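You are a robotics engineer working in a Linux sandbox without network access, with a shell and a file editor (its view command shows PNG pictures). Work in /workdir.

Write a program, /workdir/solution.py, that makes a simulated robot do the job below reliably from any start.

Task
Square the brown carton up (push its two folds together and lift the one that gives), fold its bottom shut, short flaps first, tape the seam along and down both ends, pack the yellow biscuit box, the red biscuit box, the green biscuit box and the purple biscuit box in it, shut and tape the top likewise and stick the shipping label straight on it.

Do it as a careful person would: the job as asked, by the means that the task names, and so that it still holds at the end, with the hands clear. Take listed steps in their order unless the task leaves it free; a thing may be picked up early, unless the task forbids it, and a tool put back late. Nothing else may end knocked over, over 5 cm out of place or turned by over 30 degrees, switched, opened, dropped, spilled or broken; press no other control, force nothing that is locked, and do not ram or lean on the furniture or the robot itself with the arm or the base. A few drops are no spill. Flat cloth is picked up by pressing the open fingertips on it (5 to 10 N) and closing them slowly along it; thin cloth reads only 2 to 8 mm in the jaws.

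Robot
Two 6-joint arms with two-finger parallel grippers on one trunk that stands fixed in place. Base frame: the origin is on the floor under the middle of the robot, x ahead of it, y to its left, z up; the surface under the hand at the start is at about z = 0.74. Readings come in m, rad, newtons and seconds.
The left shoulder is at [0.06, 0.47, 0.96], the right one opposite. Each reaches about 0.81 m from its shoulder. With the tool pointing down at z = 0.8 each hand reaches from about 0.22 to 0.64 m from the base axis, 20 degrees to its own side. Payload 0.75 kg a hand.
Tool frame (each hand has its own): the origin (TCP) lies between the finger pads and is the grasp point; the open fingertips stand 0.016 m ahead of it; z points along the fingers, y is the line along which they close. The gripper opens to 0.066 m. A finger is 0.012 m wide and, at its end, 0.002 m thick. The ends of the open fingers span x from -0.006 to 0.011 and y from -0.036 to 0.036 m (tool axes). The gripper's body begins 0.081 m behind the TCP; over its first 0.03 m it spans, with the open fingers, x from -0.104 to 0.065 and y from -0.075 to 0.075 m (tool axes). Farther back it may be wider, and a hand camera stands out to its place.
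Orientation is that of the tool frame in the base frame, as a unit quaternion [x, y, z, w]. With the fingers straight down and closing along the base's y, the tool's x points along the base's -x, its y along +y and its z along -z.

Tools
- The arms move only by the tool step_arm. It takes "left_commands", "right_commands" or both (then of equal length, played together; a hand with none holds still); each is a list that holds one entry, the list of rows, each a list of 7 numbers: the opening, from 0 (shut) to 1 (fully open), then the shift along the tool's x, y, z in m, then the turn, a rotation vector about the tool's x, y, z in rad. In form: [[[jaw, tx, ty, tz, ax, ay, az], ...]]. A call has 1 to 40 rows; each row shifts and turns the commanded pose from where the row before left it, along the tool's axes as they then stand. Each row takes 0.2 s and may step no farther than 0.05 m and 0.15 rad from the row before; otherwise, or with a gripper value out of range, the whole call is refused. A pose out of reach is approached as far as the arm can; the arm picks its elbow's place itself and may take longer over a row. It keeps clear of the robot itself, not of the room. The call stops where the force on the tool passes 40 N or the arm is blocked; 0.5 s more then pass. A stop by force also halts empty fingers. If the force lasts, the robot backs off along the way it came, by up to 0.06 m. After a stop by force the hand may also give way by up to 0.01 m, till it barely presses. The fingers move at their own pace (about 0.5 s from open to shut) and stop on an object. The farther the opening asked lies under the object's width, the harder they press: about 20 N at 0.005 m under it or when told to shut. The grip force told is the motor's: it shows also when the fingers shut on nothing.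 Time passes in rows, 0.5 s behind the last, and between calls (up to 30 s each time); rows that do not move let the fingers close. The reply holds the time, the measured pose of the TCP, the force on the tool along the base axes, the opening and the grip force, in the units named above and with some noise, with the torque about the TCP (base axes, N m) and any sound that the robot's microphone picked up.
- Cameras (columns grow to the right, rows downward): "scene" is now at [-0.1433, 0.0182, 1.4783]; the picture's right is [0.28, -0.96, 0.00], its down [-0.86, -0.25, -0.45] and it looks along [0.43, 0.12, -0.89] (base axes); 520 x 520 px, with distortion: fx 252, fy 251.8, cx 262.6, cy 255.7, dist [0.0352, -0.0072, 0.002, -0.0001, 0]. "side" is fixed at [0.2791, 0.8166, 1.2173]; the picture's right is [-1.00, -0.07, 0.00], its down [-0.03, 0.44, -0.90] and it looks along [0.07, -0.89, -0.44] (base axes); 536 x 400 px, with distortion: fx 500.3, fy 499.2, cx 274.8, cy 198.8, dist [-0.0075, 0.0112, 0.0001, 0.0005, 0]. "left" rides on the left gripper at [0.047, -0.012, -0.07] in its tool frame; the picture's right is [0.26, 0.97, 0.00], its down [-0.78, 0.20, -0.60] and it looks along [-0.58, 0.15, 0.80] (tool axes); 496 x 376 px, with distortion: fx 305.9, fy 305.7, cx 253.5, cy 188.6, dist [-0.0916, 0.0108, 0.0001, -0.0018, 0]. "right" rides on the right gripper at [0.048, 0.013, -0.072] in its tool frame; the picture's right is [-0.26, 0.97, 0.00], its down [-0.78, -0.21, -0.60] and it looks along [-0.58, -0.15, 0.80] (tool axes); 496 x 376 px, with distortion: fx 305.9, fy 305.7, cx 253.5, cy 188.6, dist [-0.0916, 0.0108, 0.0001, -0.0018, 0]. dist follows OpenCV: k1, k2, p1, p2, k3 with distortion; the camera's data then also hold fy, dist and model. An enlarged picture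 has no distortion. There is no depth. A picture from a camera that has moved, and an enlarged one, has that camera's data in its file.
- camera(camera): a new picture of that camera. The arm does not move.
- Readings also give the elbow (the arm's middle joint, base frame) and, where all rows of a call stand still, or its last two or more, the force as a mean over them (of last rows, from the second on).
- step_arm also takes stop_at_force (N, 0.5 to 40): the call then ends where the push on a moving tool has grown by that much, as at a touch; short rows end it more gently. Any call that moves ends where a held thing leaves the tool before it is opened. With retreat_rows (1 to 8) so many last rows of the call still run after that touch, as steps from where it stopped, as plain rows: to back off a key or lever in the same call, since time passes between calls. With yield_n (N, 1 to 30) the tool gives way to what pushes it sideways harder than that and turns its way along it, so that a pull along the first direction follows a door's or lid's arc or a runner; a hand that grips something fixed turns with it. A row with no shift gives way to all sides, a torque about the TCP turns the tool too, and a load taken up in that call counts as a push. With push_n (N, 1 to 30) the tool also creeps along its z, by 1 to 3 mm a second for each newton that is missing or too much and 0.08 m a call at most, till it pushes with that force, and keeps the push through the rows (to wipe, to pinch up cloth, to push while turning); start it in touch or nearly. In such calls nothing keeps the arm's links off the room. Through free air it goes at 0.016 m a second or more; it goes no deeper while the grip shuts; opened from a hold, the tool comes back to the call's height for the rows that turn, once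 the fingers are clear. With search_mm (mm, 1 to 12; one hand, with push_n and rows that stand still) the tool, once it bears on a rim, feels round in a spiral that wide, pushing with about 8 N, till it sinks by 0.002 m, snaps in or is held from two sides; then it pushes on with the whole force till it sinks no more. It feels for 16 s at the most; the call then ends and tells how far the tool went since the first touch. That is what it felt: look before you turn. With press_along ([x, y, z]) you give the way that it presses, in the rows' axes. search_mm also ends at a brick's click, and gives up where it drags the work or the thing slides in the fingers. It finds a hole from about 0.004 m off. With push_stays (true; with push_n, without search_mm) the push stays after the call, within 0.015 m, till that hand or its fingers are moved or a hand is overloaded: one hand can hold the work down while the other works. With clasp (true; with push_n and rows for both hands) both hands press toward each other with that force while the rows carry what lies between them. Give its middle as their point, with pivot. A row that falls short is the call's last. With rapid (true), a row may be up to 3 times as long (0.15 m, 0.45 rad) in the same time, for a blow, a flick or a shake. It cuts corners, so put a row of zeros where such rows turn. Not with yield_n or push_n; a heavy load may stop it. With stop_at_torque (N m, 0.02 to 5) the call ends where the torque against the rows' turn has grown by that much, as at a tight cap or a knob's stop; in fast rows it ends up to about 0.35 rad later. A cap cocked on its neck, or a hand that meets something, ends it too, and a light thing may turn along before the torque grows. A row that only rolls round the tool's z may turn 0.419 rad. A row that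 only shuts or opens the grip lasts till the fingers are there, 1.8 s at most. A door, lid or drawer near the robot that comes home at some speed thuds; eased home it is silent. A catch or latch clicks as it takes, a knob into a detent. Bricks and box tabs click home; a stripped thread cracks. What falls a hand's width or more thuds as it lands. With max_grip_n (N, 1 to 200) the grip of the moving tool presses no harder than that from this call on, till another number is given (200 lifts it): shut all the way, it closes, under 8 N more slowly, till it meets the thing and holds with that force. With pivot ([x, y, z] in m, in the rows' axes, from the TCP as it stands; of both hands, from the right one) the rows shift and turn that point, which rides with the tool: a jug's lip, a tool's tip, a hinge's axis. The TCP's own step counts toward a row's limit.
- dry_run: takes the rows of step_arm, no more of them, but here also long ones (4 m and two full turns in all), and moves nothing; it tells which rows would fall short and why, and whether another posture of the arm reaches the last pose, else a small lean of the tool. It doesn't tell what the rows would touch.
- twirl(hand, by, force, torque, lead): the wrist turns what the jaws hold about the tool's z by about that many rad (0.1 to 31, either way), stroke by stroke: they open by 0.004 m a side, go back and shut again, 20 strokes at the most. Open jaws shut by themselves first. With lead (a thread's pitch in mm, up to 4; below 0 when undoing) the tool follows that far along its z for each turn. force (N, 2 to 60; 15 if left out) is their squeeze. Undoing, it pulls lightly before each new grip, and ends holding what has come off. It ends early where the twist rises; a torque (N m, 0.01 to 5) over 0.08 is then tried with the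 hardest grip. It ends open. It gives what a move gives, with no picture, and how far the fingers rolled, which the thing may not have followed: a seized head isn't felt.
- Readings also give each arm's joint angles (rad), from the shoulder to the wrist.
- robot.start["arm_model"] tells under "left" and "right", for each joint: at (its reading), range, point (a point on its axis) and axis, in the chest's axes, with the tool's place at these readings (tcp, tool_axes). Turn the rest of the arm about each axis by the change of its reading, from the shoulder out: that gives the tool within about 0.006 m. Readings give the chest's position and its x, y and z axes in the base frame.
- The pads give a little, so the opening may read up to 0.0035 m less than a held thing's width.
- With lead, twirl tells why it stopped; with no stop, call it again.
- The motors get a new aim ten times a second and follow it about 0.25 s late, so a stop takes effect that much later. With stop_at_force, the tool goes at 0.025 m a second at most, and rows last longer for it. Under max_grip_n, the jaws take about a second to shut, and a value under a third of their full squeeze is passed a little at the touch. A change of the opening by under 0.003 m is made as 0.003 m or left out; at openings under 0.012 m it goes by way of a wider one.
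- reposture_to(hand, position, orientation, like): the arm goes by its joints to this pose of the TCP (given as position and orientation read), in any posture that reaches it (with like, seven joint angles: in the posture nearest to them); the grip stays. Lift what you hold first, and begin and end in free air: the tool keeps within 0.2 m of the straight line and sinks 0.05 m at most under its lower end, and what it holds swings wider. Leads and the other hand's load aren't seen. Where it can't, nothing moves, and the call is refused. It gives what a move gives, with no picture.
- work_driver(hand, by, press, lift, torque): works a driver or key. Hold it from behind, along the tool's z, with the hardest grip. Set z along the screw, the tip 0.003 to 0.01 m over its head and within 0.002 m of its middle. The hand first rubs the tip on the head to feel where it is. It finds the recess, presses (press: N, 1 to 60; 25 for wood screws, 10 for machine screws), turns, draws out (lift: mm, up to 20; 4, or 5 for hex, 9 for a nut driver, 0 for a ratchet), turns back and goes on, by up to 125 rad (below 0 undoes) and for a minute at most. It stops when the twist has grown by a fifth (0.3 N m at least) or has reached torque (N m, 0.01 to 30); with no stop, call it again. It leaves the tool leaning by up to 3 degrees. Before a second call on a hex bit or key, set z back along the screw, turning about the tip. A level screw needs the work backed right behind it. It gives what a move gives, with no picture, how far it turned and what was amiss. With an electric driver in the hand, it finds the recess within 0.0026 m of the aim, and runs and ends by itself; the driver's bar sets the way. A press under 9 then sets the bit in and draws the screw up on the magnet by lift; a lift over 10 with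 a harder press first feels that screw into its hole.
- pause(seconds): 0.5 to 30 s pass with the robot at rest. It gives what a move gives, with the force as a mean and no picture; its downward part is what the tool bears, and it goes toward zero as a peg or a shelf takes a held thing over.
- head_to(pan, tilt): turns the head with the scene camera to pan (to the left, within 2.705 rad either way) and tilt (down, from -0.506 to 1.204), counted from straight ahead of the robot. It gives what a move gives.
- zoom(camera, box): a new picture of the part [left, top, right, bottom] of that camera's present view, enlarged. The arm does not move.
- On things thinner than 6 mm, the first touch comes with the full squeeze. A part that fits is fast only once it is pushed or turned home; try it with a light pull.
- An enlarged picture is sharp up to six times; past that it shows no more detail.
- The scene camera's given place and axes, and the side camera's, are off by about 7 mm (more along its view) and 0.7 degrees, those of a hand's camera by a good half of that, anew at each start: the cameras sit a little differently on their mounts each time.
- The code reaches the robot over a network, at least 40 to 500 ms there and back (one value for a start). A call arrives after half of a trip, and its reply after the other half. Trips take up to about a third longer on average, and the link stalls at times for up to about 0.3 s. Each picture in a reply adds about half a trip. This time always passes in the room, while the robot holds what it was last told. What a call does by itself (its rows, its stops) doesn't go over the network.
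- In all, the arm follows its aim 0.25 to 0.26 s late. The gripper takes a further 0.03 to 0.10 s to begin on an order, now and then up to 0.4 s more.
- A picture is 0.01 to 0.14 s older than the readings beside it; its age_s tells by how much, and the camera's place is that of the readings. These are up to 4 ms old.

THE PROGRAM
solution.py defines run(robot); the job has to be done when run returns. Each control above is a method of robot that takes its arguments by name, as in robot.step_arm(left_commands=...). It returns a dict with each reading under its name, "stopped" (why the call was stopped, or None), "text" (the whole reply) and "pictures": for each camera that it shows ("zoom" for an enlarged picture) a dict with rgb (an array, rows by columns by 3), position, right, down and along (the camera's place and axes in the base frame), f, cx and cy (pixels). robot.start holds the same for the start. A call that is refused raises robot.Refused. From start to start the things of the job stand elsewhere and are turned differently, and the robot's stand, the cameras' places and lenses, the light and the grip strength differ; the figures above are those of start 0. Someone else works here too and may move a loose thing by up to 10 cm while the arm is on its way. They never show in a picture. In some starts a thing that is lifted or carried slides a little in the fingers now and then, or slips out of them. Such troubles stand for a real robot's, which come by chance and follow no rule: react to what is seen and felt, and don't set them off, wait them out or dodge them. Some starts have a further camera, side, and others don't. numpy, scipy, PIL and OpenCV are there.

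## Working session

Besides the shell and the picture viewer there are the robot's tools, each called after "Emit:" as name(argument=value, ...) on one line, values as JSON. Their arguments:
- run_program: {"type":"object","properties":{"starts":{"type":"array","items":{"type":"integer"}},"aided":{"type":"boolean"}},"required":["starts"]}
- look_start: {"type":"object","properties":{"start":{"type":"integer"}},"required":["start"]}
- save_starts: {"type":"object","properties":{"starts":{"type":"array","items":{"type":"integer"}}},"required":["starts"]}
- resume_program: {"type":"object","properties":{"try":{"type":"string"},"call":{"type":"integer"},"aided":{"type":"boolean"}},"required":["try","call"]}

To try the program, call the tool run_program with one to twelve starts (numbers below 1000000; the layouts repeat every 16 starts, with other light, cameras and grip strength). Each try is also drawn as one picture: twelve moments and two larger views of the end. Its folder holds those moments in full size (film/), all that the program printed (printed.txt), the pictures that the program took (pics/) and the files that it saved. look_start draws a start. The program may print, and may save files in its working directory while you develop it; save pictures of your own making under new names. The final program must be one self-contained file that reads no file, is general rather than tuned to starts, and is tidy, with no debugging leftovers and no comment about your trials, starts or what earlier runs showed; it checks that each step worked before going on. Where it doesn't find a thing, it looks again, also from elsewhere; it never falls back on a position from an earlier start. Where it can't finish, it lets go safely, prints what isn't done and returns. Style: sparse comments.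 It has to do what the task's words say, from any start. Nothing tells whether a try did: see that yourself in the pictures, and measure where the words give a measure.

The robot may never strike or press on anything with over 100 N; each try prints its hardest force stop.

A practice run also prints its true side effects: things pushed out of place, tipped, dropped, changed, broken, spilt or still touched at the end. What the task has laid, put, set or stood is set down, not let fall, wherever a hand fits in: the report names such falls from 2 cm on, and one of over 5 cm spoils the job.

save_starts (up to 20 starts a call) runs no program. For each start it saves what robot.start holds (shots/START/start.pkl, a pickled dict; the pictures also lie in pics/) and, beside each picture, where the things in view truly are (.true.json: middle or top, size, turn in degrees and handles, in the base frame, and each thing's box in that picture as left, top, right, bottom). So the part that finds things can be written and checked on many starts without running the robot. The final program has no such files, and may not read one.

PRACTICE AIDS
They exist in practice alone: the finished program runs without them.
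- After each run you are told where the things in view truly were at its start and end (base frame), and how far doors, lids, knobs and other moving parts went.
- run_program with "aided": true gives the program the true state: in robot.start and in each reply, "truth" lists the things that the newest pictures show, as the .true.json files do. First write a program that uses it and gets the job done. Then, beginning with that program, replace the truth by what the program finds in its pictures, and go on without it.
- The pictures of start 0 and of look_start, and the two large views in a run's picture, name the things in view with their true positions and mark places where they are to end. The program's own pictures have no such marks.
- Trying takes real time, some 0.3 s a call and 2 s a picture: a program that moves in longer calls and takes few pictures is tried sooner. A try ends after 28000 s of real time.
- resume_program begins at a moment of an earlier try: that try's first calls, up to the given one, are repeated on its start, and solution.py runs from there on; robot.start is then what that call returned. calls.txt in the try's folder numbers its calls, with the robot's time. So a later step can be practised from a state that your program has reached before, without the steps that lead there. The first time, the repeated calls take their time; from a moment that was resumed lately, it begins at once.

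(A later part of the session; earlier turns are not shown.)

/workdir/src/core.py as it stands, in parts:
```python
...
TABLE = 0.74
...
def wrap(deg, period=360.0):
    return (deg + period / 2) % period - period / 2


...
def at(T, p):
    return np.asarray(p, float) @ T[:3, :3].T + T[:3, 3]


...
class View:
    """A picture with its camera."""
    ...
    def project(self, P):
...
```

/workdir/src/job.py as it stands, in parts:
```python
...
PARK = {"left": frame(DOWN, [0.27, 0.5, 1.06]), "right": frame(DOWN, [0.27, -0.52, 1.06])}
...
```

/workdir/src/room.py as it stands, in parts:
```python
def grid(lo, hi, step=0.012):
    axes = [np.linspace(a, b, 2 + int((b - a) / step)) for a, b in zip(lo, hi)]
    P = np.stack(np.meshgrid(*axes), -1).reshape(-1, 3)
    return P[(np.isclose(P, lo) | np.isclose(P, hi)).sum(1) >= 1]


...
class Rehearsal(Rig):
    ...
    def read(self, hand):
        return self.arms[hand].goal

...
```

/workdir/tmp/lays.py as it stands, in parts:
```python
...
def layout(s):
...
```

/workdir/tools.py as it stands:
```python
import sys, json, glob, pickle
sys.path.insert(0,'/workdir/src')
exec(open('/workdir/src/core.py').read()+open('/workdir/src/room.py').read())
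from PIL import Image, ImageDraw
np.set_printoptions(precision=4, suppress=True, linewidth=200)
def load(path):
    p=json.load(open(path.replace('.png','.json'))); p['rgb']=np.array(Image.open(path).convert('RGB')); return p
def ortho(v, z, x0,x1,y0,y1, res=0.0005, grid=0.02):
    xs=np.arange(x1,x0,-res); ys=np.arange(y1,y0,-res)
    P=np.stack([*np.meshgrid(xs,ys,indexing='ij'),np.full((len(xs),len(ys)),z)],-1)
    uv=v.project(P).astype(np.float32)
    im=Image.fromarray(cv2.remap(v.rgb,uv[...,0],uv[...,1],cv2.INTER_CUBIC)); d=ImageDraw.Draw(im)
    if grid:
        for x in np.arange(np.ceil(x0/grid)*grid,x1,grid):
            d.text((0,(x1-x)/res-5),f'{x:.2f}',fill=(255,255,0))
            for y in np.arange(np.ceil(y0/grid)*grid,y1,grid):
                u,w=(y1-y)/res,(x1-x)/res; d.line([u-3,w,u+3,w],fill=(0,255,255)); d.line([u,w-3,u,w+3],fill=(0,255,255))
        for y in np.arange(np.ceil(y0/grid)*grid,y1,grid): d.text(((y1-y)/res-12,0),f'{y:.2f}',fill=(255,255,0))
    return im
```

Emit:
run_program(starts=[0,1,2,4,5,6,8,10], aided=true)

```text
start 0: the program ran to its end; ended at 95 s after 62 calls; force stops 0; side effects: none; picture: runs/080_start0/film.png
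truly, at the start (base frame, m): brown carton middle [0.251, 0.016, 0.742], turned -102.0 degrees; yellow biscuit box middle [0.527, 0.162, 0.756], turned 110.0 degrees; brown carton inside top [0.212, 0.024, 0.811], turned -102.0 degrees; red biscuit box middle [0.4, 0.151, 0.756], turned 57.0 degrees; green biscuit box middle [0.523, 0.033, 0.756], turned -115.0 degrees; purple biscuit box middle [0.419, -0.078, 0.756], turned 0.0 degrees; shipping label middle [0.362, 0.313, 0.815], turned -91.0 degrees; label feeder middle [0.4, 0.312, 0.777], turned -91.0 degrees; brown carton back top flap middle [0.302, -0.133, 0.75], turned to 0.0 degrees (shut 90.0, open 0.0); brown carton back wall middle [0.224, -0.116, 0.75], turned to 178.0 degrees (shut 90.0, open 0.0); brown carton front top flap middle [0.33, 0.0, 0.742], turned to 0.0 degrees (shut 90.0, open 0.0); brown carton left top flap middle [0.332, 0.032, 0.748], turned to 0.0 degrees (shut 90.0, open 0.0); brown carton left wall middle [0.258, 0.048, 0.748], turned to 2.0 degrees (shut 90.0, open 0.0); cashew cookie middle [0.349, 0.437, 0.759], turned 51.0 degrees; cashew cookie middle [0.291, 0.437, 0.759], turned 4.0 degrees; baked pineapple tart middle [0.407, 0.437, 0.759], turned -43.0 degrees
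truly, at the end (base frame, m): brown carton middle [0.251, 0.016, 0.742], turned -102.0 degrees; yellow biscuit box middle [0.527, 0.162, 0.756], turned 110.0 degrees; brown carton inside top [0.212, 0.024, 0.811], turned -102.0 degrees; red biscuit box middle [0.4, 0.151, 0.756], turned 57.0 degrees; green biscuit box middle [0.523, 0.033, 0.756], turned -115.0 degrees; purple biscuit box middle [0.419, -0.078, 0.756], turned 0.0 degrees; shipping label middle [0.362, 0.313, 0.815], turned -91.0 degrees; chocolate tart middle [0.291, 0.495, 0.759], turned -43.0 degrees; baked pineapple tart middle [0.233, 0.495, 0.759], turned 4.0 degrees; baked pineapple tart middle [0.291, 0.553, 0.759], turned 51.0 degrees; cashew cookie middle [0.291, 0.437, 0.759], turned 4.0 degrees; cashew cookie middle [0.233, 0.553, 0.759], turned -90.0 degrees; chocolate tart middle [0.233, 0.437, 0.759], turned -90.0 degrees; chocolate tart middle [0.349, 0.495, 0.759], turned 51.0 degrees; chocolate tart middle [0.349, 0.553, 0.759], turned 4.0 degrees; cashew cookie middle [0.349, 0.437, 0.759], turned 51.0 degrees
truly, parts that move: brown carton back top flap turns from 90 (shut) to 0 (open) degrees: 0 at the start, 0 to 0 on the way, 0 at the end; brown carton back wall turns from 90 (shut) to 0 (open) degrees: 178 at the start, 178 to 178 on the way, 178 at the end; brown carton front top flap turns from 90 (shut) to 0 (open) degrees: 0 at the start, 0 to 0 on the way, 0 at the end; brown carton left top flap turns from 90 (shut) to 0 (open) degrees: 0 at the start, 0 to 0 on the way, 0 at the end; brown carton left wall turns from 90 (shut) to 0 (open) degrees: 2 at the start, 2 to 2 on the way, 2 at the end; brown carton left bottom flap turns from 90 (shut) to 0 (open) degrees: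 0 at the start, 0 to 0 on the way, 0 at the end; brown carton front bottom flap turns from 90 (shut) to 0 (open) degrees: 0 at the start, 0 to 0 on the way, 0 at the end; brown carton back bottom flap turns from 90 (shut) to 0 (open) degrees: 0 at the start, 0 to 0 on the way, 0 at the end

start 1: the program ran to its end; ended at 96 s after 66 calls; force stops 0; side effects: none; picture: runs/080_start1/film.png
truly, at the start (base frame, m): brown carton middle [0.295, -0.024, 0.742], turned -98.0 degrees; yellow biscuit box middle [0.493, 0.064, 0.756], turned -78.0 degrees; brown carton inside top [0.256, -0.019, 0.811], turned -98.0 degrees; red biscuit box middle [0.543, -0.03, 0.756], turned 8.0 degrees; green biscuit box middle [0.464, -0.177, 0.756], turned -4.0 degrees; purple biscuit box middle [0.566, -0.171, 0.756], turned 99.0 degrees; shipping label middle [0.4, 0.187, 0.815], turned -91.0 degrees; brown carton back wall middle [0.277, -0.158, 0.75], turned to 178.0 degrees (shut 90.0, open 0.0); brown carton back top flap middle [0.357, -0.169, 0.75], turned to 0.0 degrees (shut 90.0, open 0.0); brown carton back bottom flap middle [0.198, -0.147, 0.75], turned to 0.0 degrees (shut 90.0, open 0.0); brown carton front top flap middle [0.375, -0.035, 0.742], turned to 0.0 degrees (shut 90.0, open 0.0); brown carton left bottom flap middle [0.224, 0.018, 0.748], turned to 0.0 degrees (shut 90.0, open 0.0); brown carton left wall middle [0.3, 0.008, 0.748], turned to 2.0 degrees (shut 90.0, open 0.0); brown carton left top flap middle [0.375, -0.002, 0.748], turned to 0.0 degrees (shut 90.0, open 0.0); red tape gun middle [0.401, -0.329, 0.769], turned -2.0 degrees; label feeder middle [0.438, 0.187, 0.777], turned -91.0 degrees
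truly, at the end (base frame, m): brown carton middle [0.295, -0.024, 0.742], turned -98.0 degrees; yellow biscuit box middle [0.493, 0.064, 0.756], turned -78.0 degrees; brown carton inside top [0.256, -0.019, 0.811], turned -98.0 degrees; red biscuit box middle [0.543, -0.03, 0.756], turned 8.0 degrees; green biscuit box middle [0.464, -0.177, 0.756], turned -4.0 degrees; purple biscuit box middle [0.566, -0.171, 0.756], turned 99.0 degrees; shipping label middle [0.4, 0.187, 0.815], turned -91.0 degrees; cashew cookie middle [0.283, 0.453, 0.759], turned -90.0 degrees; tiffin handle middle [0.32, 0.595, 0.769], turned -90.0 degrees; baked pineapple tart middle [0.341, 0.453, 0.759], turned 51.0 degrees; black thumb nut middle [0.25, 0.563, 0.749], turned -90.0 degrees; baked pineapple tart middle [0.283, 0.395, 0.759], turned 4.0 degrees; chocolate tart middle [0.341, 0.395, 0.759], turned -43.0 degrees; chocolate tart middle [0.399, 0.453, 0.759], turned 4.0 degrees; chocolate tart middle [0.283, 0.337, 0.759], turned -90.0 degrees; chocolate tart middle [0.399, 0.395, 0.759], turned 51.0 degrees
truly, parts that move: brown carton back wall turns from 90 (shut) to 0 (open) degrees: 178 at the start, 178 to 178 on the way, 178 at the end; brown carton back top flap turns from 90 (shut) to 0 (open) degrees: 0 at the start, 0 to 0 on the way, 0 at the end; brown carton back bottom flap turns from 90 (shut) to 0 (open) degrees: 0 at the start, 0 to 0 on the way, 0 at the end; brown carton front top flap turns from 90 (shut) to 0 (open) degrees: 0 at the start, 0 to 0 on the way, 0 at the end; brown carton left bottom flap turns from 90 (shut) to 0 (open) degrees: 0 at the start, 0 to 0 on the way, 0 at the end; brown carton left wall turns from 90 (shut) to 0 (open) degrees: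 2 at the start, 2 to 2 on the way, 2 at the end; brown carton left top flap turns from 90 (shut) to 0 (open) degrees: 0 at the start, 0 to 0 on the way, 0 at the end; brown carton front bottom flap turns from 90 (shut) to 0 (open) degrees: 0 at the start, 0 to 0 on the way, 0 at the end

start 2: the program ran to its end; ended at 96 s after 64 calls; force stops 0; side effects: none; picture: runs/080_start2/film.png
truly, at the start (base frame, m): brown carton middle [0.364, -0.065, 0.742], turned -101.0 degrees; yellow biscuit box middle [0.561, -0.026, 0.756], turned -134.0 degrees; brown carton inside top [0.325, -0.057, 0.811], turned -101.0 degrees; red biscuit box middle [0.371, 0.125, 0.756], turned -65.0 degrees; green biscuit box middle [0.526, -0.167, 0.756], turned -2.0 degrees; purple biscuit box middle [0.511, -0.259, 0.756], turned 1.0 degrees; shipping label middle [0.496, 0.124, 0.815], turned -85.0 degrees; brown carton left bottom flap middle [0.296, -0.018, 0.748], turned to 0.0 degrees (shut 90.0, open 0.0); cashew cookie middle [0.341, 0.287, 0.759], turned 4.0 degrees; chocolate tart middle [0.283, 0.287, 0.759], turned -90.0 degrees; brown carton left wall middle [0.37, -0.033, 0.748], turned to 2.0 degrees (shut 90.0, open 0.0); cashew cookie middle [0.399, 0.287, 0.759], turned 51.0 degrees; label feeder middle [0.533, 0.127, 0.777], turned -85.0 degrees; brown carton back wall middle [0.338, -0.197, 0.75], turned to 178.0 degrees (shut 90.0, open 0.0); brown carton back bottom flap middle [0.259, -0.181, 0.75], turned to 0.0 degrees (shut 90.0, open 0.0); brown carton front bottom flap middle [0.285, -0.049, 0.742], turned to 0.0 degrees (shut 90.0, open 0.0)
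truly, at the end (base frame, m): brown carton middle [0.364, -0.065, 0.742], turned -101.0 degrees; yellow biscuit box middle [0.561, -0.026, 0.756], turned -134.0 degrees; brown carton inside top [0.325, -0.057, 0.811], turned -101.0 degrees; red biscuit box middle [0.371, 0.125, 0.756], turned -65.0 degrees; green biscuit box middle [0.526, -0.167, 0.756], turned -2.0 degrees; purple biscuit box middle [0.511, -0.259, 0.756], turned 1.0 degrees; shipping label middle [0.496, 0.124, 0.815], turned -85.0 degrees; tiffin handle middle [0.32, 0.545, 0.769], turned -90.0 degrees; black thumb nut middle [0.25, 0.513, 0.749], turned -90.0 degrees; cashew cookie middle [0.283, 0.403, 0.759], turned -90.0 degrees; baked pineapple tart middle [0.341, 0.403, 0.759], turned 51.0 degrees; baked pineapple tart middle [0.283, 0.345, 0.759], turned 4.0 degrees; chocolate tart middle [0.399, 0.403, 0.759], turned 4.0 degrees; chocolate tart middle [0.341, 0.345, 0.759], turned -43.0 degrees; red tape gun middle [0.391, -0.385, 0.769], turned 0.0 degrees; tiffin carrier base middle [0.44, 0.55, 0.803], turned -90.0 degrees
truly, parts that move: brown carton left bottom flap turns from 90 (shut) to 0 (open) degrees: 0 at the start, 0 to 0 on the way, 0 at the end; brown carton left wall turns from 90 (shut) to 0 (open) degrees: 2 at the start, 2 to 2 on the way, 2 at the end; brown carton back wall turns from 90 (shut) to 0 (open) degrees: 178 at the start, 178 to 178 on the way, 178 at the end; brown carton back bottom flap turns from 90 (shut) to 0 (open) degrees: 0 at the start, 0 to 0 on the way, 0 at the end; brown carton front bottom flap turns from 90 (shut) to 0 (open) degrees: 0 at the start, 0 to 0 on the way, 0 at the end; brown carton right wall turns from 90 (shut) to 0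 (open) degrees: 2 at the start, 2 to 2 on the way, 2 at the end; brown carton right bottom flap turns from 90 (shut) to 0 (open) degrees: -0 at the start, -0 to -0 on the way, -0 at the end; brown carton back top flap turns from 90 (shut) to 0 (open) degrees: 0 at the start, 0 to 0 on the way, 0 at the end

start 4: the program ran to its end; ended at 108 s after 63 calls; force stops 0; side effects: none; picture: runs/080_start4/film.png
truly, at the start (base frame, m): brown carton middle [0.38, -0.048, 0.742], turned -90.0 degrees; yellow biscuit box middle [0.381, 0.138, 0.756], turned 106.0 degrees; brown carton inside top [0.34, -0.048, 0.811], turned -90.0 degrees; red biscuit box middle [0.577, -0.03, 0.756], turned 4.0 degrees; green biscuit box middle [0.578, -0.138, 0.756], turned 176.0 degrees; purple biscuit box middle [0.565, -0.239, 0.756], turned -2.0 degrees; shipping label middle [0.483, 0.15, 0.815], turned -90.0 degrees; red tape gun middle [0.434, -0.377, 0.769], turned 0.0 degrees; brown carton back top flap middle [0.46, -0.182, 0.75], turned to 0.0 degrees (shut 90.0, open 0.0); brown carton back wall middle [0.38, -0.182, 0.75], turned to 178.0 degrees (shut 90.0, open 0.0); brown carton back bottom flap middle [0.3, -0.182, 0.75], turned to 0.0 degrees (shut 90.0, open 0.0); chocolate tart middle [0.333, 0.287, 0.759], turned -90.0 degrees; cashew cookie middle [0.391, 0.287, 0.759], turned 4.0 degrees; brown carton left bottom flap middle [0.304, -0.015, 0.748], turned to 0.0 degrees (shut 90.0, open 0.0); label feeder middle [0.521, 0.15, 0.777], turned -90.0 degrees; brown carton left wall middle [0.38, -0.015, 0.748], turned to 2.0 degrees (shut 90.0, open 0.0)
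truly, at the end (base frame, m): brown carton middle [0.38, -0.048, 0.742], turned -90.0 degrees; yellow biscuit box middle [0.381, 0.138, 0.756], turned 106.0 degrees; brown carton inside top [0.34, -0.048, 0.811], turned -90.0 degrees; red biscuit box middle [0.577, -0.03, 0.756], turned 4.0 degrees; green biscuit box middle [0.578, -0.138, 0.756], turned 176.0 degrees; purple biscuit box middle [0.565, -0.239, 0.756], turned -2.0 degrees; shipping label middle [0.483, 0.15, 0.815], turned -90.0 degrees; tiffin handle middle [0.37, 0.545, 0.769], turned -90.0 degrees; black thumb nut middle [0.3, 0.513, 0.749], turned -90.0 degrees; cashew cookie middle [0.333, 0.403, 0.759], turned -90.0 degrees; baked pineapple tart middle [0.391, 0.403, 0.759], turned 51.0 degrees; baked pineapple tart middle [0.333, 0.345, 0.759], turned 4.0 degrees; chocolate tart middle [0.391, 0.345, 0.759], turned -43.0 degrees; chocolate tart middle [0.449, 0.403, 0.759], turned 4.0 degrees; yellow tiffin tier middle [0.345, 0.7, 0.755], turned 0.0 degrees; chocolate tart middle [0.333, 0.287, 0.759], turned -90.0 degrees
truly, parts that move: brown carton back top flap turns from 90 (shut) to 0 (open) degrees: 0 at the start, 0 to 0 on the way, 0 at the end; brown carton back wall turns from 90 (shut) to 0 (open) degrees: 178 at the start, 178 to 178 on the way, 178 at the end; brown carton back bottom flap turns from 90 (shut) to 0 (open) degrees: 0 at the start, 0 to 0 on the way, 0 at the end; brown carton left bottom flap turns from 90 (shut) to 0 (open) degrees: 0 at the start, 0 to 0 on the way, 0 at the end; brown carton left wall turns from 90 (shut) to 0 (open) degrees: 2 at the start, 2 to 2 on the way, 2 at the end; brown carton front top flap turns from 90 (shut) to 0 (open) degrees: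 0 at the start, 0 to 0 on the way, 0 at the end; brown carton left top flap turns from 90 (shut) to 0 (open) degrees: 0 at the start, 0 to 0 on the way, 0 at the end; brown carton front bottom flap turns from 90 (shut) to 0 (open) degrees: 0 at the start, 0 to 0 on the way, 0 at the end

start 5: the program ran to its end; ended at 122 s after 62 calls; force stops 0; side effects: none; picture: runs/080_start5/film.png
truly, at the start (base frame, m): brown carton middle [0.33, -0.098, 0.742], turned -90.0 degrees; yellow biscuit box middle [0.515, -0.037, 0.756], turned 2.0 degrees; brown carton inside top [0.29, -0.098, 0.811], turned -90.0 degrees; red biscuit box middle [0.515, -0.121, 0.756], turned -1.0 degrees; green biscuit box middle [0.515, -0.205, 0.756], turned 1.0 degrees; purple biscuit box middle [0.498, -0.303, 0.756], turned 60.0 degrees; shipping label middle [0.433, 0.1, 0.815], turned -90.0 degrees; brown carton back wall middle [0.33, -0.232, 0.75], turned to 178.0 degrees (shut 90.0, open 0.0); brown carton back top flap middle [0.41, -0.232, 0.75], turned to 0.0 degrees (shut 90.0, open 0.0); brown carton back bottom flap middle [0.25, -0.232, 0.75], turned to 0.0 degrees (shut 90.0, open 0.0); brown carton left bottom flap middle [0.254, -0.065, 0.748], turned to 0.0 degrees (shut 90.0, open 0.0); brown carton left wall middle [0.33, -0.065, 0.748], turned to 2.0 degrees (shut 90.0, open 0.0); red tape gun middle [0.383, -0.427, 0.769], turned 0.0 degrees; brown carton front top flap middle [0.41, -0.098, 0.742], turned to 0.0 degrees (shut 90.0, open 0.0); label feeder middle [0.471, 0.1, 0.777], turned -90.0 degrees; brown carton front bottom flap middle [0.25, -0.098, 0.742], turned to 0.0 degrees (shut 90.0, open 0.0)
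truly, at the end (base frame, m): brown carton middle [0.33, -0.098, 0.742], turned -90.0 degrees; yellow biscuit box middle [0.515, -0.037, 0.756], turned 2.0 degrees; brown carton inside top [0.29, -0.098, 0.811], turned -90.0 degrees; red biscuit box middle [0.515, -0.121, 0.756], turned -1.0 degrees; green biscuit box middle [0.515, -0.205, 0.756], turned 1.0 degrees; purple biscuit box middle [0.498, -0.303, 0.756], turned 60.0 degrees; shipping label middle [0.433, 0.1, 0.815], turned -90.0 degrees; tiffin handle middle [0.32, 0.495, 0.769], turned -90.0 degrees; black thumb nut middle [0.25, 0.463, 0.749], turned -90.0 degrees; cashew cookie middle [0.283, 0.353, 0.759], turned -90.0 degrees; red tape gun middle [0.383, -0.427, 0.769], turned 0.0 degrees; baked pineapple tart middle [0.341, 0.353, 0.759], turned 51.0 degrees; yellow tiffin tier middle [0.295, 0.65, 0.755], turned 0.0 degrees; tiffin carrier base middle [0.44, 0.5, 0.803], turned -90.0 degrees; chocolate tart middle [0.399, 0.353, 0.759], turned 4.0 degrees; baked pineapple tart middle [0.283, 0.295, 0.759], turned 4.0 degrees
truly, parts that move: brown carton back wall turns from 90 (shut) to 0 (open) degrees: 178 at the start, 178 to 178 on the way, 178 at the end; brown carton back top flap turns from 90 (shut) to 0 (open) degrees: 0 at the start, 0 to 0 on the way, 0 at the end; brown carton back bottom flap turns from 90 (shut) to 0 (open) degrees: 0 at the start, 0 to 0 on the way, 0 at the end; brown carton left bottom flap turns from 90 (shut) to 0 (open) degrees: 0 at the start, 0 to 0 on the way, 0 at the end; brown carton left wall turns from 90 (shut) to 0 (open) degrees: 2 at the start, 2 to 2 on the way, 2 at the end; brown carton front top flap turns from 90 (shut) to 0 (open) degrees: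 0 at the start, 0 to 0 on the way, 0 at the end; brown carton front bottom flap turns from 90 (shut) to 0 (open) degrees: 0 at the start, 0 to 0 on the way, 0 at the end; brown carton left top flap turns from 90 (shut) to 0 (open) degrees: 0 at the start, 0 to 0 on the way, 0 at the end

start 6: the program ran to its end; ended at 94 s after 65 calls; force stops 0; side effects: none; picture: runs/080_start6/film.png
truly, at the start (base frame, m): yellow biscuit box middle [0.523, 0.175, 0.756], turned 85.0 degrees; brown carton inside top [0.331, -0.008, 0.811], turned -114.0 degrees; red biscuit box middle [0.538, 0.074, 0.756], turned -81.0 degrees; green biscuit box middle [0.541, -0.07, 0.756], turned -31.0 degrees; purple biscuit box middle [0.534, -0.194, 0.756], turned -35.0 degrees; shipping label middle [0.345, 0.192, 0.815], turned -82.0 degrees; label feeder middle [0.382, 0.197, 0.777], turned -82.0 degrees; brown carton left bottom flap middle [0.31, 0.037, 0.748], turned to 0.0 degrees (shut 90.0, open 0.0); brown carton left wall middle [0.38, 0.006, 0.748], turned to 2.0 degrees (shut 90.0, open 0.0); brown carton front bottom flap middle [0.294, 0.009, 0.742], turned to 0.0 degrees (shut 90.0, open 0.0); cashew cookie middle [0.341, 0.337, 0.759], turned 4.0 degrees; chocolate tart middle [0.283, 0.337, 0.759], turned -90.0 degrees; cashew cookie middle [0.399, 0.337, 0.759], turned 51.0 degrees; brown carton left top flap middle [0.45, -0.024, 0.748], turned to 0.0 degrees (shut 90.0, open 0.0); baked pineapple tart middle [0.457, 0.337, 0.759], turned -43.0 degrees; brown carton front top flap middle [0.44, -0.056, 0.742], turned to 0.0 degrees (shut 90.0, open 0.0)
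truly, at the end (base frame, m): brown carton middle [0.367, -0.024, 0.742], turned -114.0 degrees; yellow biscuit box middle [0.523, 0.175, 0.756], turned 85.0 degrees; brown carton inside top [0.331, -0.008, 0.811], turned -114.0 degrees; red biscuit box middle [0.538, 0.074, 0.756], turned -81.0 degrees; green biscuit box middle [0.541, -0.07, 0.756], turned -31.0 degrees; purple biscuit box middle [0.534, -0.194, 0.756], turned -35.0 degrees; shipping label middle [0.345, 0.192, 0.815], turned -82.0 degrees; cashew cookie middle [0.283, 0.453, 0.759], turned -90.0 degrees; tiffin handle middle [0.32, 0.595, 0.769], turned -90.0 degrees; baked pineapple tart middle [0.341, 0.453, 0.759], turned 51.0 degrees; black thumb nut middle [0.25, 0.563, 0.749], turned -90.0 degrees; baked pineapple tart middle [0.283, 0.395, 0.759], turned 4.0 degrees; chocolate tart middle [0.341, 0.395, 0.759], turned -43.0 degrees; chocolate tart middle [0.399, 0.453, 0.759], turned 4.0 degrees; chocolate tart middle [0.283, 0.337, 0.759], turned -90.0 degrees; chocolate tart middle [0.399, 0.395, 0.759], turned 51.0 degrees
truly, parts that move: brown carton left bottom flap turns from 90 (shut) to 0 (open) degrees: 0 at the start, 0 to 0 on the way, 0 at the end; brown carton left wall turns from 90 (shut) to 0 (open) degrees: 2 at the start, 2 to 2 on the way, 2 at the end; brown carton front bottom flap turns from 90 (shut) to 0 (open) degrees: 0 at the start, 0 to 0 on the way, 0 at the end; brown carton left top flap turns from 90 (shut) to 0 (open) degrees: 0 at the start, 0 to 0 on the way, 0 at the end; brown carton front top flap turns from 90 (shut) to 0 (open) degrees: 0 at the start, 0 to 0 on the way, 0 at the end; brown carton back wall turns from 90 (shut) to 0 (open) degrees: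 178 at the start, 178 to 178 on the way, 178 at the end; brown carton back top flap turns from 90 (shut) to 0 (open) degrees: 0 at the start, 0 to 0 on the way, 0 at the end; brown carton right wall turns from 90 (shut) to 0 (open) degrees: 2 at the start, 2 to 2 on the way, 2 at the end

start 8: the program ran to its end; ended at 103 s after 60 calls; force stops 0; side effects: none; picture: runs/080_start8/film.png
truly, at the start (base frame, m): brown carton middle [0.3, 0.022, 0.742], turned -78.0 degrees; yellow biscuit box middle [0.351, 0.206, 0.756], turned 88.0 degrees; brown carton inside top [0.261, 0.013, 0.811], turned -78.0 degrees; red biscuit box middle [0.521, 0.059, 0.756], turned 8.0 degrees; green biscuit box middle [0.512, -0.09, 0.756], turned 178.0 degrees; purple biscuit box middle [0.556, -0.197, 0.756], turned -39.0 degrees; shipping label middle [0.478, 0.17, 0.815], turned -79.0 degrees; brown carton back wall middle [0.328, -0.111, 0.75], turned to 178.0 degrees (shut 90.0, open 0.0); brown carton back bottom flap middle [0.249, -0.127, 0.75], turned to 0.0 degrees (shut 90.0, open 0.0); label feeder middle [0.515, 0.178, 0.777], turned -79.0 degrees; brown carton back top flap middle [0.406, -0.094, 0.75], turned to 0.0 degrees (shut 90.0, open 0.0); cashew cookie middle [0.341, 0.337, 0.759], turned 4.0 degrees; cashew cookie middle [0.399, 0.337, 0.759], turned 51.0 degrees; brown carton left top flap middle [0.368, 0.069, 0.748], turned to 0.0 degrees (shut 90.0, open 0.0); chocolate tart middle [0.283, 0.337, 0.759], turned -90.0 degrees; baked pineapple tart middle [0.457, 0.337, 0.759], turned -43.0 degrees
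truly, at the end (base frame, m): brown carton middle [0.3, 0.022, 0.742], turned -78.0 degrees; yellow biscuit box middle [0.351, 0.206, 0.756], turned 88.0 degrees; brown carton inside top [0.261, 0.013, 0.811], turned -78.0 degrees; red biscuit box middle [0.521, 0.059, 0.756], turned 8.0 degrees; green biscuit box middle [0.512, -0.09, 0.756], turned 178.0 degrees; purple biscuit box middle [0.556, -0.197, 0.756], turned -39.0 degrees; shipping label middle [0.478, 0.17, 0.815], turned -79.0 degrees; cashew cookie middle [0.283, 0.453, 0.759], turned -90.0 degrees; tiffin handle middle [0.32, 0.595, 0.769], turned -90.0 degrees; baked pineapple tart middle [0.341, 0.453, 0.759], turned 51.0 degrees; baked pineapple tart middle [0.283, 0.395, 0.759], turned 4.0 degrees; black thumb nut middle [0.25, 0.563, 0.749], turned -90.0 degrees; chocolate tart middle [0.341, 0.395, 0.759], turned -43.0 degrees; chocolate tart middle [0.399, 0.453, 0.759], turned 4.0 degrees; chocolate tart middle [0.283, 0.337, 0.759], turned -90.0 degrees; chocolate tart middle [0.399, 0.395, 0.759], turned 51.0 degrees
truly, parts that move: brown carton back wall turns from 90 (shut) to 0 (open) degrees: 178 at the start, 178 to 178 on the way, 178 at the end; brown carton back bottom flap turns from 90 (shut) to 0 (open) degrees: 0 at the start, 0 to 0 on the way, 0 at the end; brown carton back top flap turns from 90 (shut) to 0 (open) degrees: 0 at the start, 0 to 0 on the way, 0 at the end; brown carton left top flap turns from 90 (shut) to 0 (open) degrees: 0 at the start, 0 to 0 on the way, 0 at the end; brown carton left wall turns from 90 (shut) to 0 (open) degrees: 2 at the start, 2 to 2 on the way, 2 at the end; brown carton front top flap turns from 90 (shut) to 0 (open) degrees: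 0 at the start, 0 to 0 on the way, 0 at the end; brown carton left bottom flap turns from 90 (shut) to 0 (open) degrees: 0 at the start, 0 to 0 on the way, 0 at the end; brown carton front bottom flap turns from 90 (shut) to 0 (open) degrees: 0 at the start, 0 to 0 on the way, 0 at the end

start 10: the program ran to its end; ended at 89 s after 62 calls; force stops 0; side effects: none; picture: runs/080_start10/film.png
truly, at the start (base frame, m): brown carton middle [0.335, -0.001, 0.742], turned -83.0 degrees; yellow biscuit box middle [0.562, 0.095, 0.756], turned 179.0 degrees; brown carton inside top [0.295, -0.005, 0.811], turned -83.0 degrees; red biscuit box middle [0.645, 0.204, 0.756], turned 90.0 degrees; green biscuit box middle [0.542, -0.033, 0.756], turned 80.0 degrees; purple biscuit box middle [0.574, -0.139, 0.756], turned 3.0 degrees; shipping label middle [0.47, 0.246, 0.815], turned -92.0 degrees; brown carton back wall middle [0.35, -0.135, 0.75], turned to 178.0 degrees (shut 90.0, open 0.0); brown carton back top flap middle [0.43, -0.126, 0.75], turned to 0.0 degrees (shut 90.0, open 0.0); label feeder middle [0.507, 0.245, 0.777], turned -92.0 degrees; brown carton back bottom flap middle [0.271, -0.144, 0.75], turned to 0.0 degrees (shut 90.0, open 0.0); brown carton left top flap middle [0.407, 0.04, 0.748], turned to 0.0 degrees (shut 90.0, open 0.0); red tape gun middle [0.49, -0.255, 0.769], turned -4.0 degrees; brown carton left wall middle [0.331, 0.032, 0.748], turned to 2.0 degrees (shut 90.0, open 0.0); brown carton front top flap middle [0.414, 0.008, 0.742], turned to 0.0 degrees (shut 90.0, open 0.0); brown carton left bottom flap middle [0.255, 0.023, 0.748], turned to 0.0 degrees (shut 90.0, open 0.0)
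truly, at the end (base frame, m): brown carton middle [0.335, -0.001, 0.742], turned -83.0 degrees; yellow biscuit box middle [0.562, 0.095, 0.756], turned 179.0 degrees; brown carton inside top [0.295, -0.005, 0.811], turned -83.0 degrees; red biscuit box middle [0.645, 0.204, 0.756], turned 90.0 degrees; green biscuit box middle [0.542, -0.033, 0.756], turned 80.0 degrees; purple biscuit box middle [0.574, -0.139, 0.756], turned 3.0 degrees; shipping label middle [0.47, 0.246, 0.815], turned -92.0 degrees; cashew cookie middle [0.333, 0.503, 0.759], turned -90.0 degrees; baked pineapple tart middle [0.333, 0.445, 0.759], turned 4.0 degrees; baked pineapple tart middle [0.391, 0.503, 0.759], turned 51.0 degrees; chocolate tart middle [0.333, 0.387, 0.759], turned -90.0 degrees; black thumb nut middle [0.3, 0.613, 0.749], turned -90.0 degrees; chocolate tart middle [0.391, 0.445, 0.759], turned -43.0 degrees; tiffin handle middle [0.37, 0.645, 0.769], turned -90.0 degrees; cashew cookie middle [0.391, 0.387, 0.759], turned 4.0 degrees; chocolate tart middle [0.449, 0.503, 0.759], turned 4.0 degrees
truly, parts that move: brown carton back wall turns from 90 (shut) to 0 (open) degrees: 178 at the start, 178 to 178 on the way, 178 at the end; brown carton back top flap turns from 90 (shut) to 0 (open) degrees: 0 at the start, 0 to 0 on the way, 0 at the end; brown carton back bottom flap turns from 90 (shut) to 0 (open) degrees: 0 at the start, 0 to 0 on the way, 0 at the end; brown carton left top flap turns from 90 (shut) to 0 (open) degrees: 0 at the start, 0 to 0 on the way, 0 at the end; brown carton left wall turns from 90 (shut) to 0 (open) degrees: 2 at the start, 2 to 2 on the way, 2 at the end; brown carton front top flap turns from 90 (shut) to 0 (open) degrees: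 0 at the start, 0 to 0 on the way, 0 at the end; brown carton left bottom flap turns from 90 (shut) to 0 (open) degrees: 0 at the start, 0 to 0 on the way, 0 at the end; brown carton front bottom flap turns from 90 (shut) to 0 (open) degrees: 0 at the start, 0 to 0 on the way, 0 at the end
```

```bash
cd /workdir; ls runs | tail -9; cat runs/08*/log.txt | cut -c1-200; ls runs/080*/ runs/080*/pics | head -60 | tr '\n' ' '
```

```text
079_start3
080_start0
080_start1
080_start10
080_start2
080_start4
080_start5
080_start6
080_start8
runs/080_start0/: calls.txt film film.png k000_full_scene.pkl k001_full_side.pkl k002_over.pkl k003_lefthalf.pkl k004_righthalf.pkl k005_basel.pkl k006_baser.pkl k007_mast.pkl k008_sideover.pkl k009_p0_scene.pkl k010_p0_side.pkl k011_p0_left.pkl k012_p0_right.pkl k013_p1_scene.pkl k014_p1_side.pkl k015_p1_left.pkl k016_p1_right.pkl k017_p2_scene.pkl k018_p2_side.pkl k019_p3_scene.pkl k020_p3_side.pkl k021_p4_scene.pkl k022_p4_side.pkl k023_p5_scene.pkl k024_p5_side.pkl k025_p5_left.pkl k026_p5_right.pkl log.txt pics printed.txt solution.py  runs/080_start0/pics: 000_left.json 000_left.png 000_right.json 000_right.png 000_scene.json 000_scene.png 000_side.json 000_side.png 005_scene.json 005_scene.png 006_side.json 006_side.png 007_zoom.json 007_zoom.png 008_zoom.json 008_zoom.png 009_zoom.json 009_zoom.png 010_zoom.json 010_zoom.png 011_zoom.json 011_zoom.png 012_zoom.json 
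```

```bash
cd /workdir
cat >> tools.py <<'EOF'
def kept(run,tag):
    f=sorted(glob.glob(f'/workdir/runs/{run}/k*_{tag}.pkl'))
    return pickle.load(open(f[0],'rb')) if f else (None,None)
def pic_of(r): return next(iter(r['pictures'].values()))
def sheet(ims,cols,w=None,out='/workdir/tmp/m.png'):
    ims=[Image.fromarray(np.ascontiguousarray(i)) if isinstance(i,np.ndarray) else i for i in ims]
    if w: ims=[i.resize((w,int(i.height*w/i.width)),Image.LANCZOS) for i in ims]
    W,H=max(i.width for i in ims),max(i.height for i in ims); M=Image.new('RGB',(W*cols,H*((len(ims)+cols-1)//cols)))
    for n,i in enumerate(ims): M.paste(i,(n%cols*W,n//cols*H))
    M.save(out)
EOF
cat > tmp/t2.py <<'EOF'
exec(open('/workdir/tools.py').read())
sheet([pic_of(kept(f'080_start{s}',t)[0])['rgb'] for s,ts in ((0,'over lefthalf righthalf basel'),(6,'over lefthalf righthalf baser'),(10,'over lefthalf righthalf mast')) for t in ts.split()],4,490)
EOF
python3 tmp/t2.py
```

```text
(no output)
```

View /workdir/tmp/m.png

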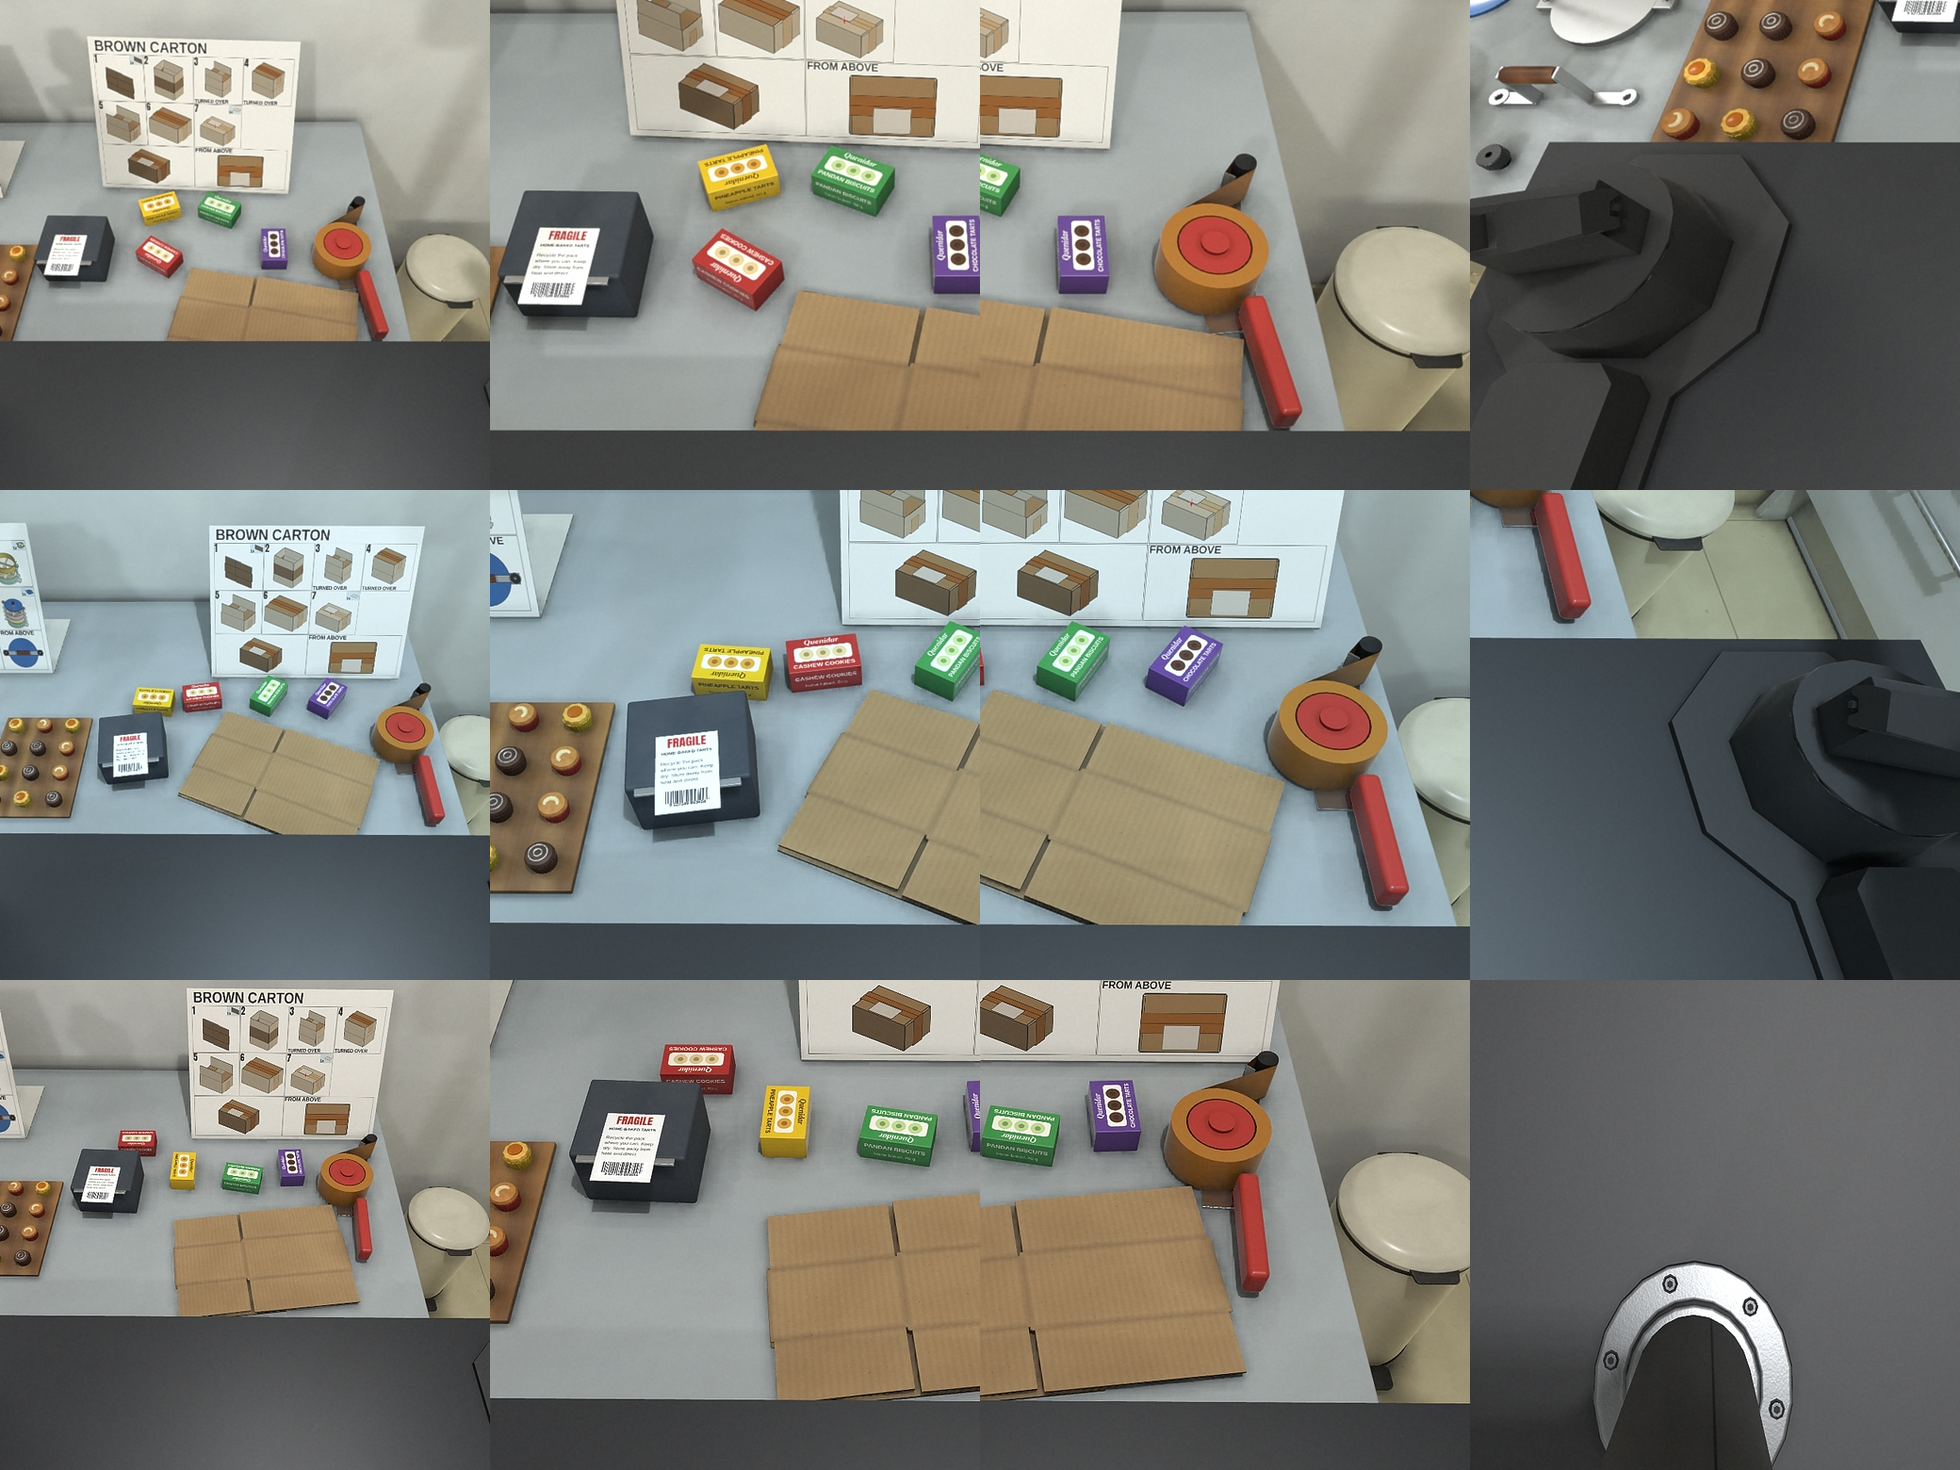

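```bash
cd /workdir && cat > tmp/t2.py <<'EOF'
exec(open('/workdir/tools.py').read())
exec(open('tmp/ld.py').read()); exec(open('tmp/lays.py').read())
S=(0,1,2,4,5,6,8,10); rows={}
for s in S:
    L=layout(s); v=View(pic_of(kept(f'080_start{s}','over')[0]))
    def col(P,r=1):
        u,w=v.project(np.array(P)).round().astype(int); return np.median(v.rgb[w-r:w+r+1,u-r:u+r+1].reshape(-1,3),0)
    g=np.array([(x,y,TABLE) for x in np.arange(.24,.6,.01) for y in np.arange(-.3,.25,.01)]); uv=v.project(g).round().astype(int); c=v.rgb[uv[:,1],uv[:,0]].astype(float)
    sat=1-c.min(1)/c.max(1); ok=(sat<0.25)&(c[:,1]>np.percentile(c[:,1],40)); white=np.median(c[ok],0)
    pts={'card':at(L['flat'],[0,-.1,.01]),'roll':at(L['gun'],[.129,.072,.029]),'rollside':at(L['gun'],[.08,.046,0]),'hub':at(L['gun'],[.145,.03,.029]),'handle':at(L['gun'],[0,0,.02]),
         'feeder':at(L['feeder'],[.04,0,.037]),'deck':[.12,0,.833],'board':[L['board']+.01,L['flat'][1,3]-.14,.77],'tray':at(L['feeder'],[-.05,.14,-.03])}
    print(s,'white',white,end=' ')
    for n,B in L['boxes'].items():
        P=at(B,grid((-.035,-.02,.0165),(.035,.02,.0165),.003)); uv=v.project(P).round().astype(int); c=v.rgb[uv[:,1],uv[:,0]].astype(float); sat=1-c.min(1)/c.max(1); pts[n]=np.median(c[sat>np.percentile(sat,65)],0)
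    for n,P in pts.items():
        c=(P if n in L['boxes'] else col(P))/white; rows.setdefault(n,[]).append(cv2.cvtColor(c.astype('float32')[None,None],cv2.COLOR_RGB2HSV)[0,0])
print()
for n,r in rows.items():
    r=np.array(r); r[:,0]=wrap(r[:,0]-100)+100; print('%-9s'%n,'H',r[:,0].round().astype(int),'S',(100*r[:,1]).round().astype(int),'V',(100*r[:,2]).round().astype(int))
EOF
python3 tmp/t2.py; cat > tmp/t3.py <<'EOF'
exec(open('/workdir/tools.py').read())
sheet([pic_of(kept(f'080_start{s}',t)[0])['rgb'] for s,ts in ((2,'p0_scene p1_scene p2_scene p3_scene p4_scene p5_scene p0_left p1_left p1_right p5_left p2_side full_scene'),) for t in ts.split()],4,480)
EOF
python3 tmp/t3.py
```

```text
0 white [164. 169. 166.] 1 white [188. 179. 173.] 2 white [141. 139. 131.] 4 white [163. 163. 164.] 5 white [176. 176. 169.] 6 white [155. 177. 186.] 8 white [170. 173. 166.] 10 white [159. 164. 162.] 
card      H [30 32 32 32 32 32 32 31] S [44 42 44 43 43 41 43 43] V [ 95  98 107 107 105 107 105 103]
roll      H [20 32 30 20  5 30 30 11] S [74 69 71 74 69 68 69 71] V [ 89 114 110  84 115 114 114  92]
rollside  H [29 28 28 27 28 28 28 29] S [70 66 70 67 71 65 64 69] V [77 55 77 75 80 63 60 58]
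hub       H [4 4 4 3 4 3 3 3] S [69 68 71 68 69 68 69 70] V [116 112 113 115 115 114 112 114]
handle    H [ 4  4  3  4 34  3  3  3] S [67 68 70 60  5 67 69 35] V [113 119 118 107  76 120 118 101]
feeder    H [213 216 220 227 219 216 217 225] S [ 8 11  9 11  6 13  8 10] V [48 51 47 52 51 53 48 47]
deck      H [277 268 -29 -46 -64 267 -56 -49] S [0 2 2 3 1 3 3 3] V [44 47 45 46 44 47 46 48]
board     H [29 33 26 29 30 20 26 26] S [ 7  6 68 14 14  7  7  8] V [148 127  89 128 124 139 143 134]
tray      H [27 25 29 25 26 28 30 27] S [56 51 59 55 55 50 52 57] V [95 70 74 65 72 90 93 64]
yellow    H [41 46 42 46 43 41 42 40] S [69 73 84 72 65 69 75 81] V [134 116 113 135 132 134 138 114]
red       H [4 2 3 3 4 1 4 2] S [55 65 66 60 49 52 64 71] V [109 111 111 107 111 106 101  82]
green     H [118 121 120 122 116 126 122 125] S [30 41 43 40 30 39 44 46] V [94 94 91 95 94 93 89 82]
purple    H [274 -74 -63 271 275 267 277 -76] S [41 34 30 43 33 43 41 41] V [81 60 57 81 73 90 66 54]
```

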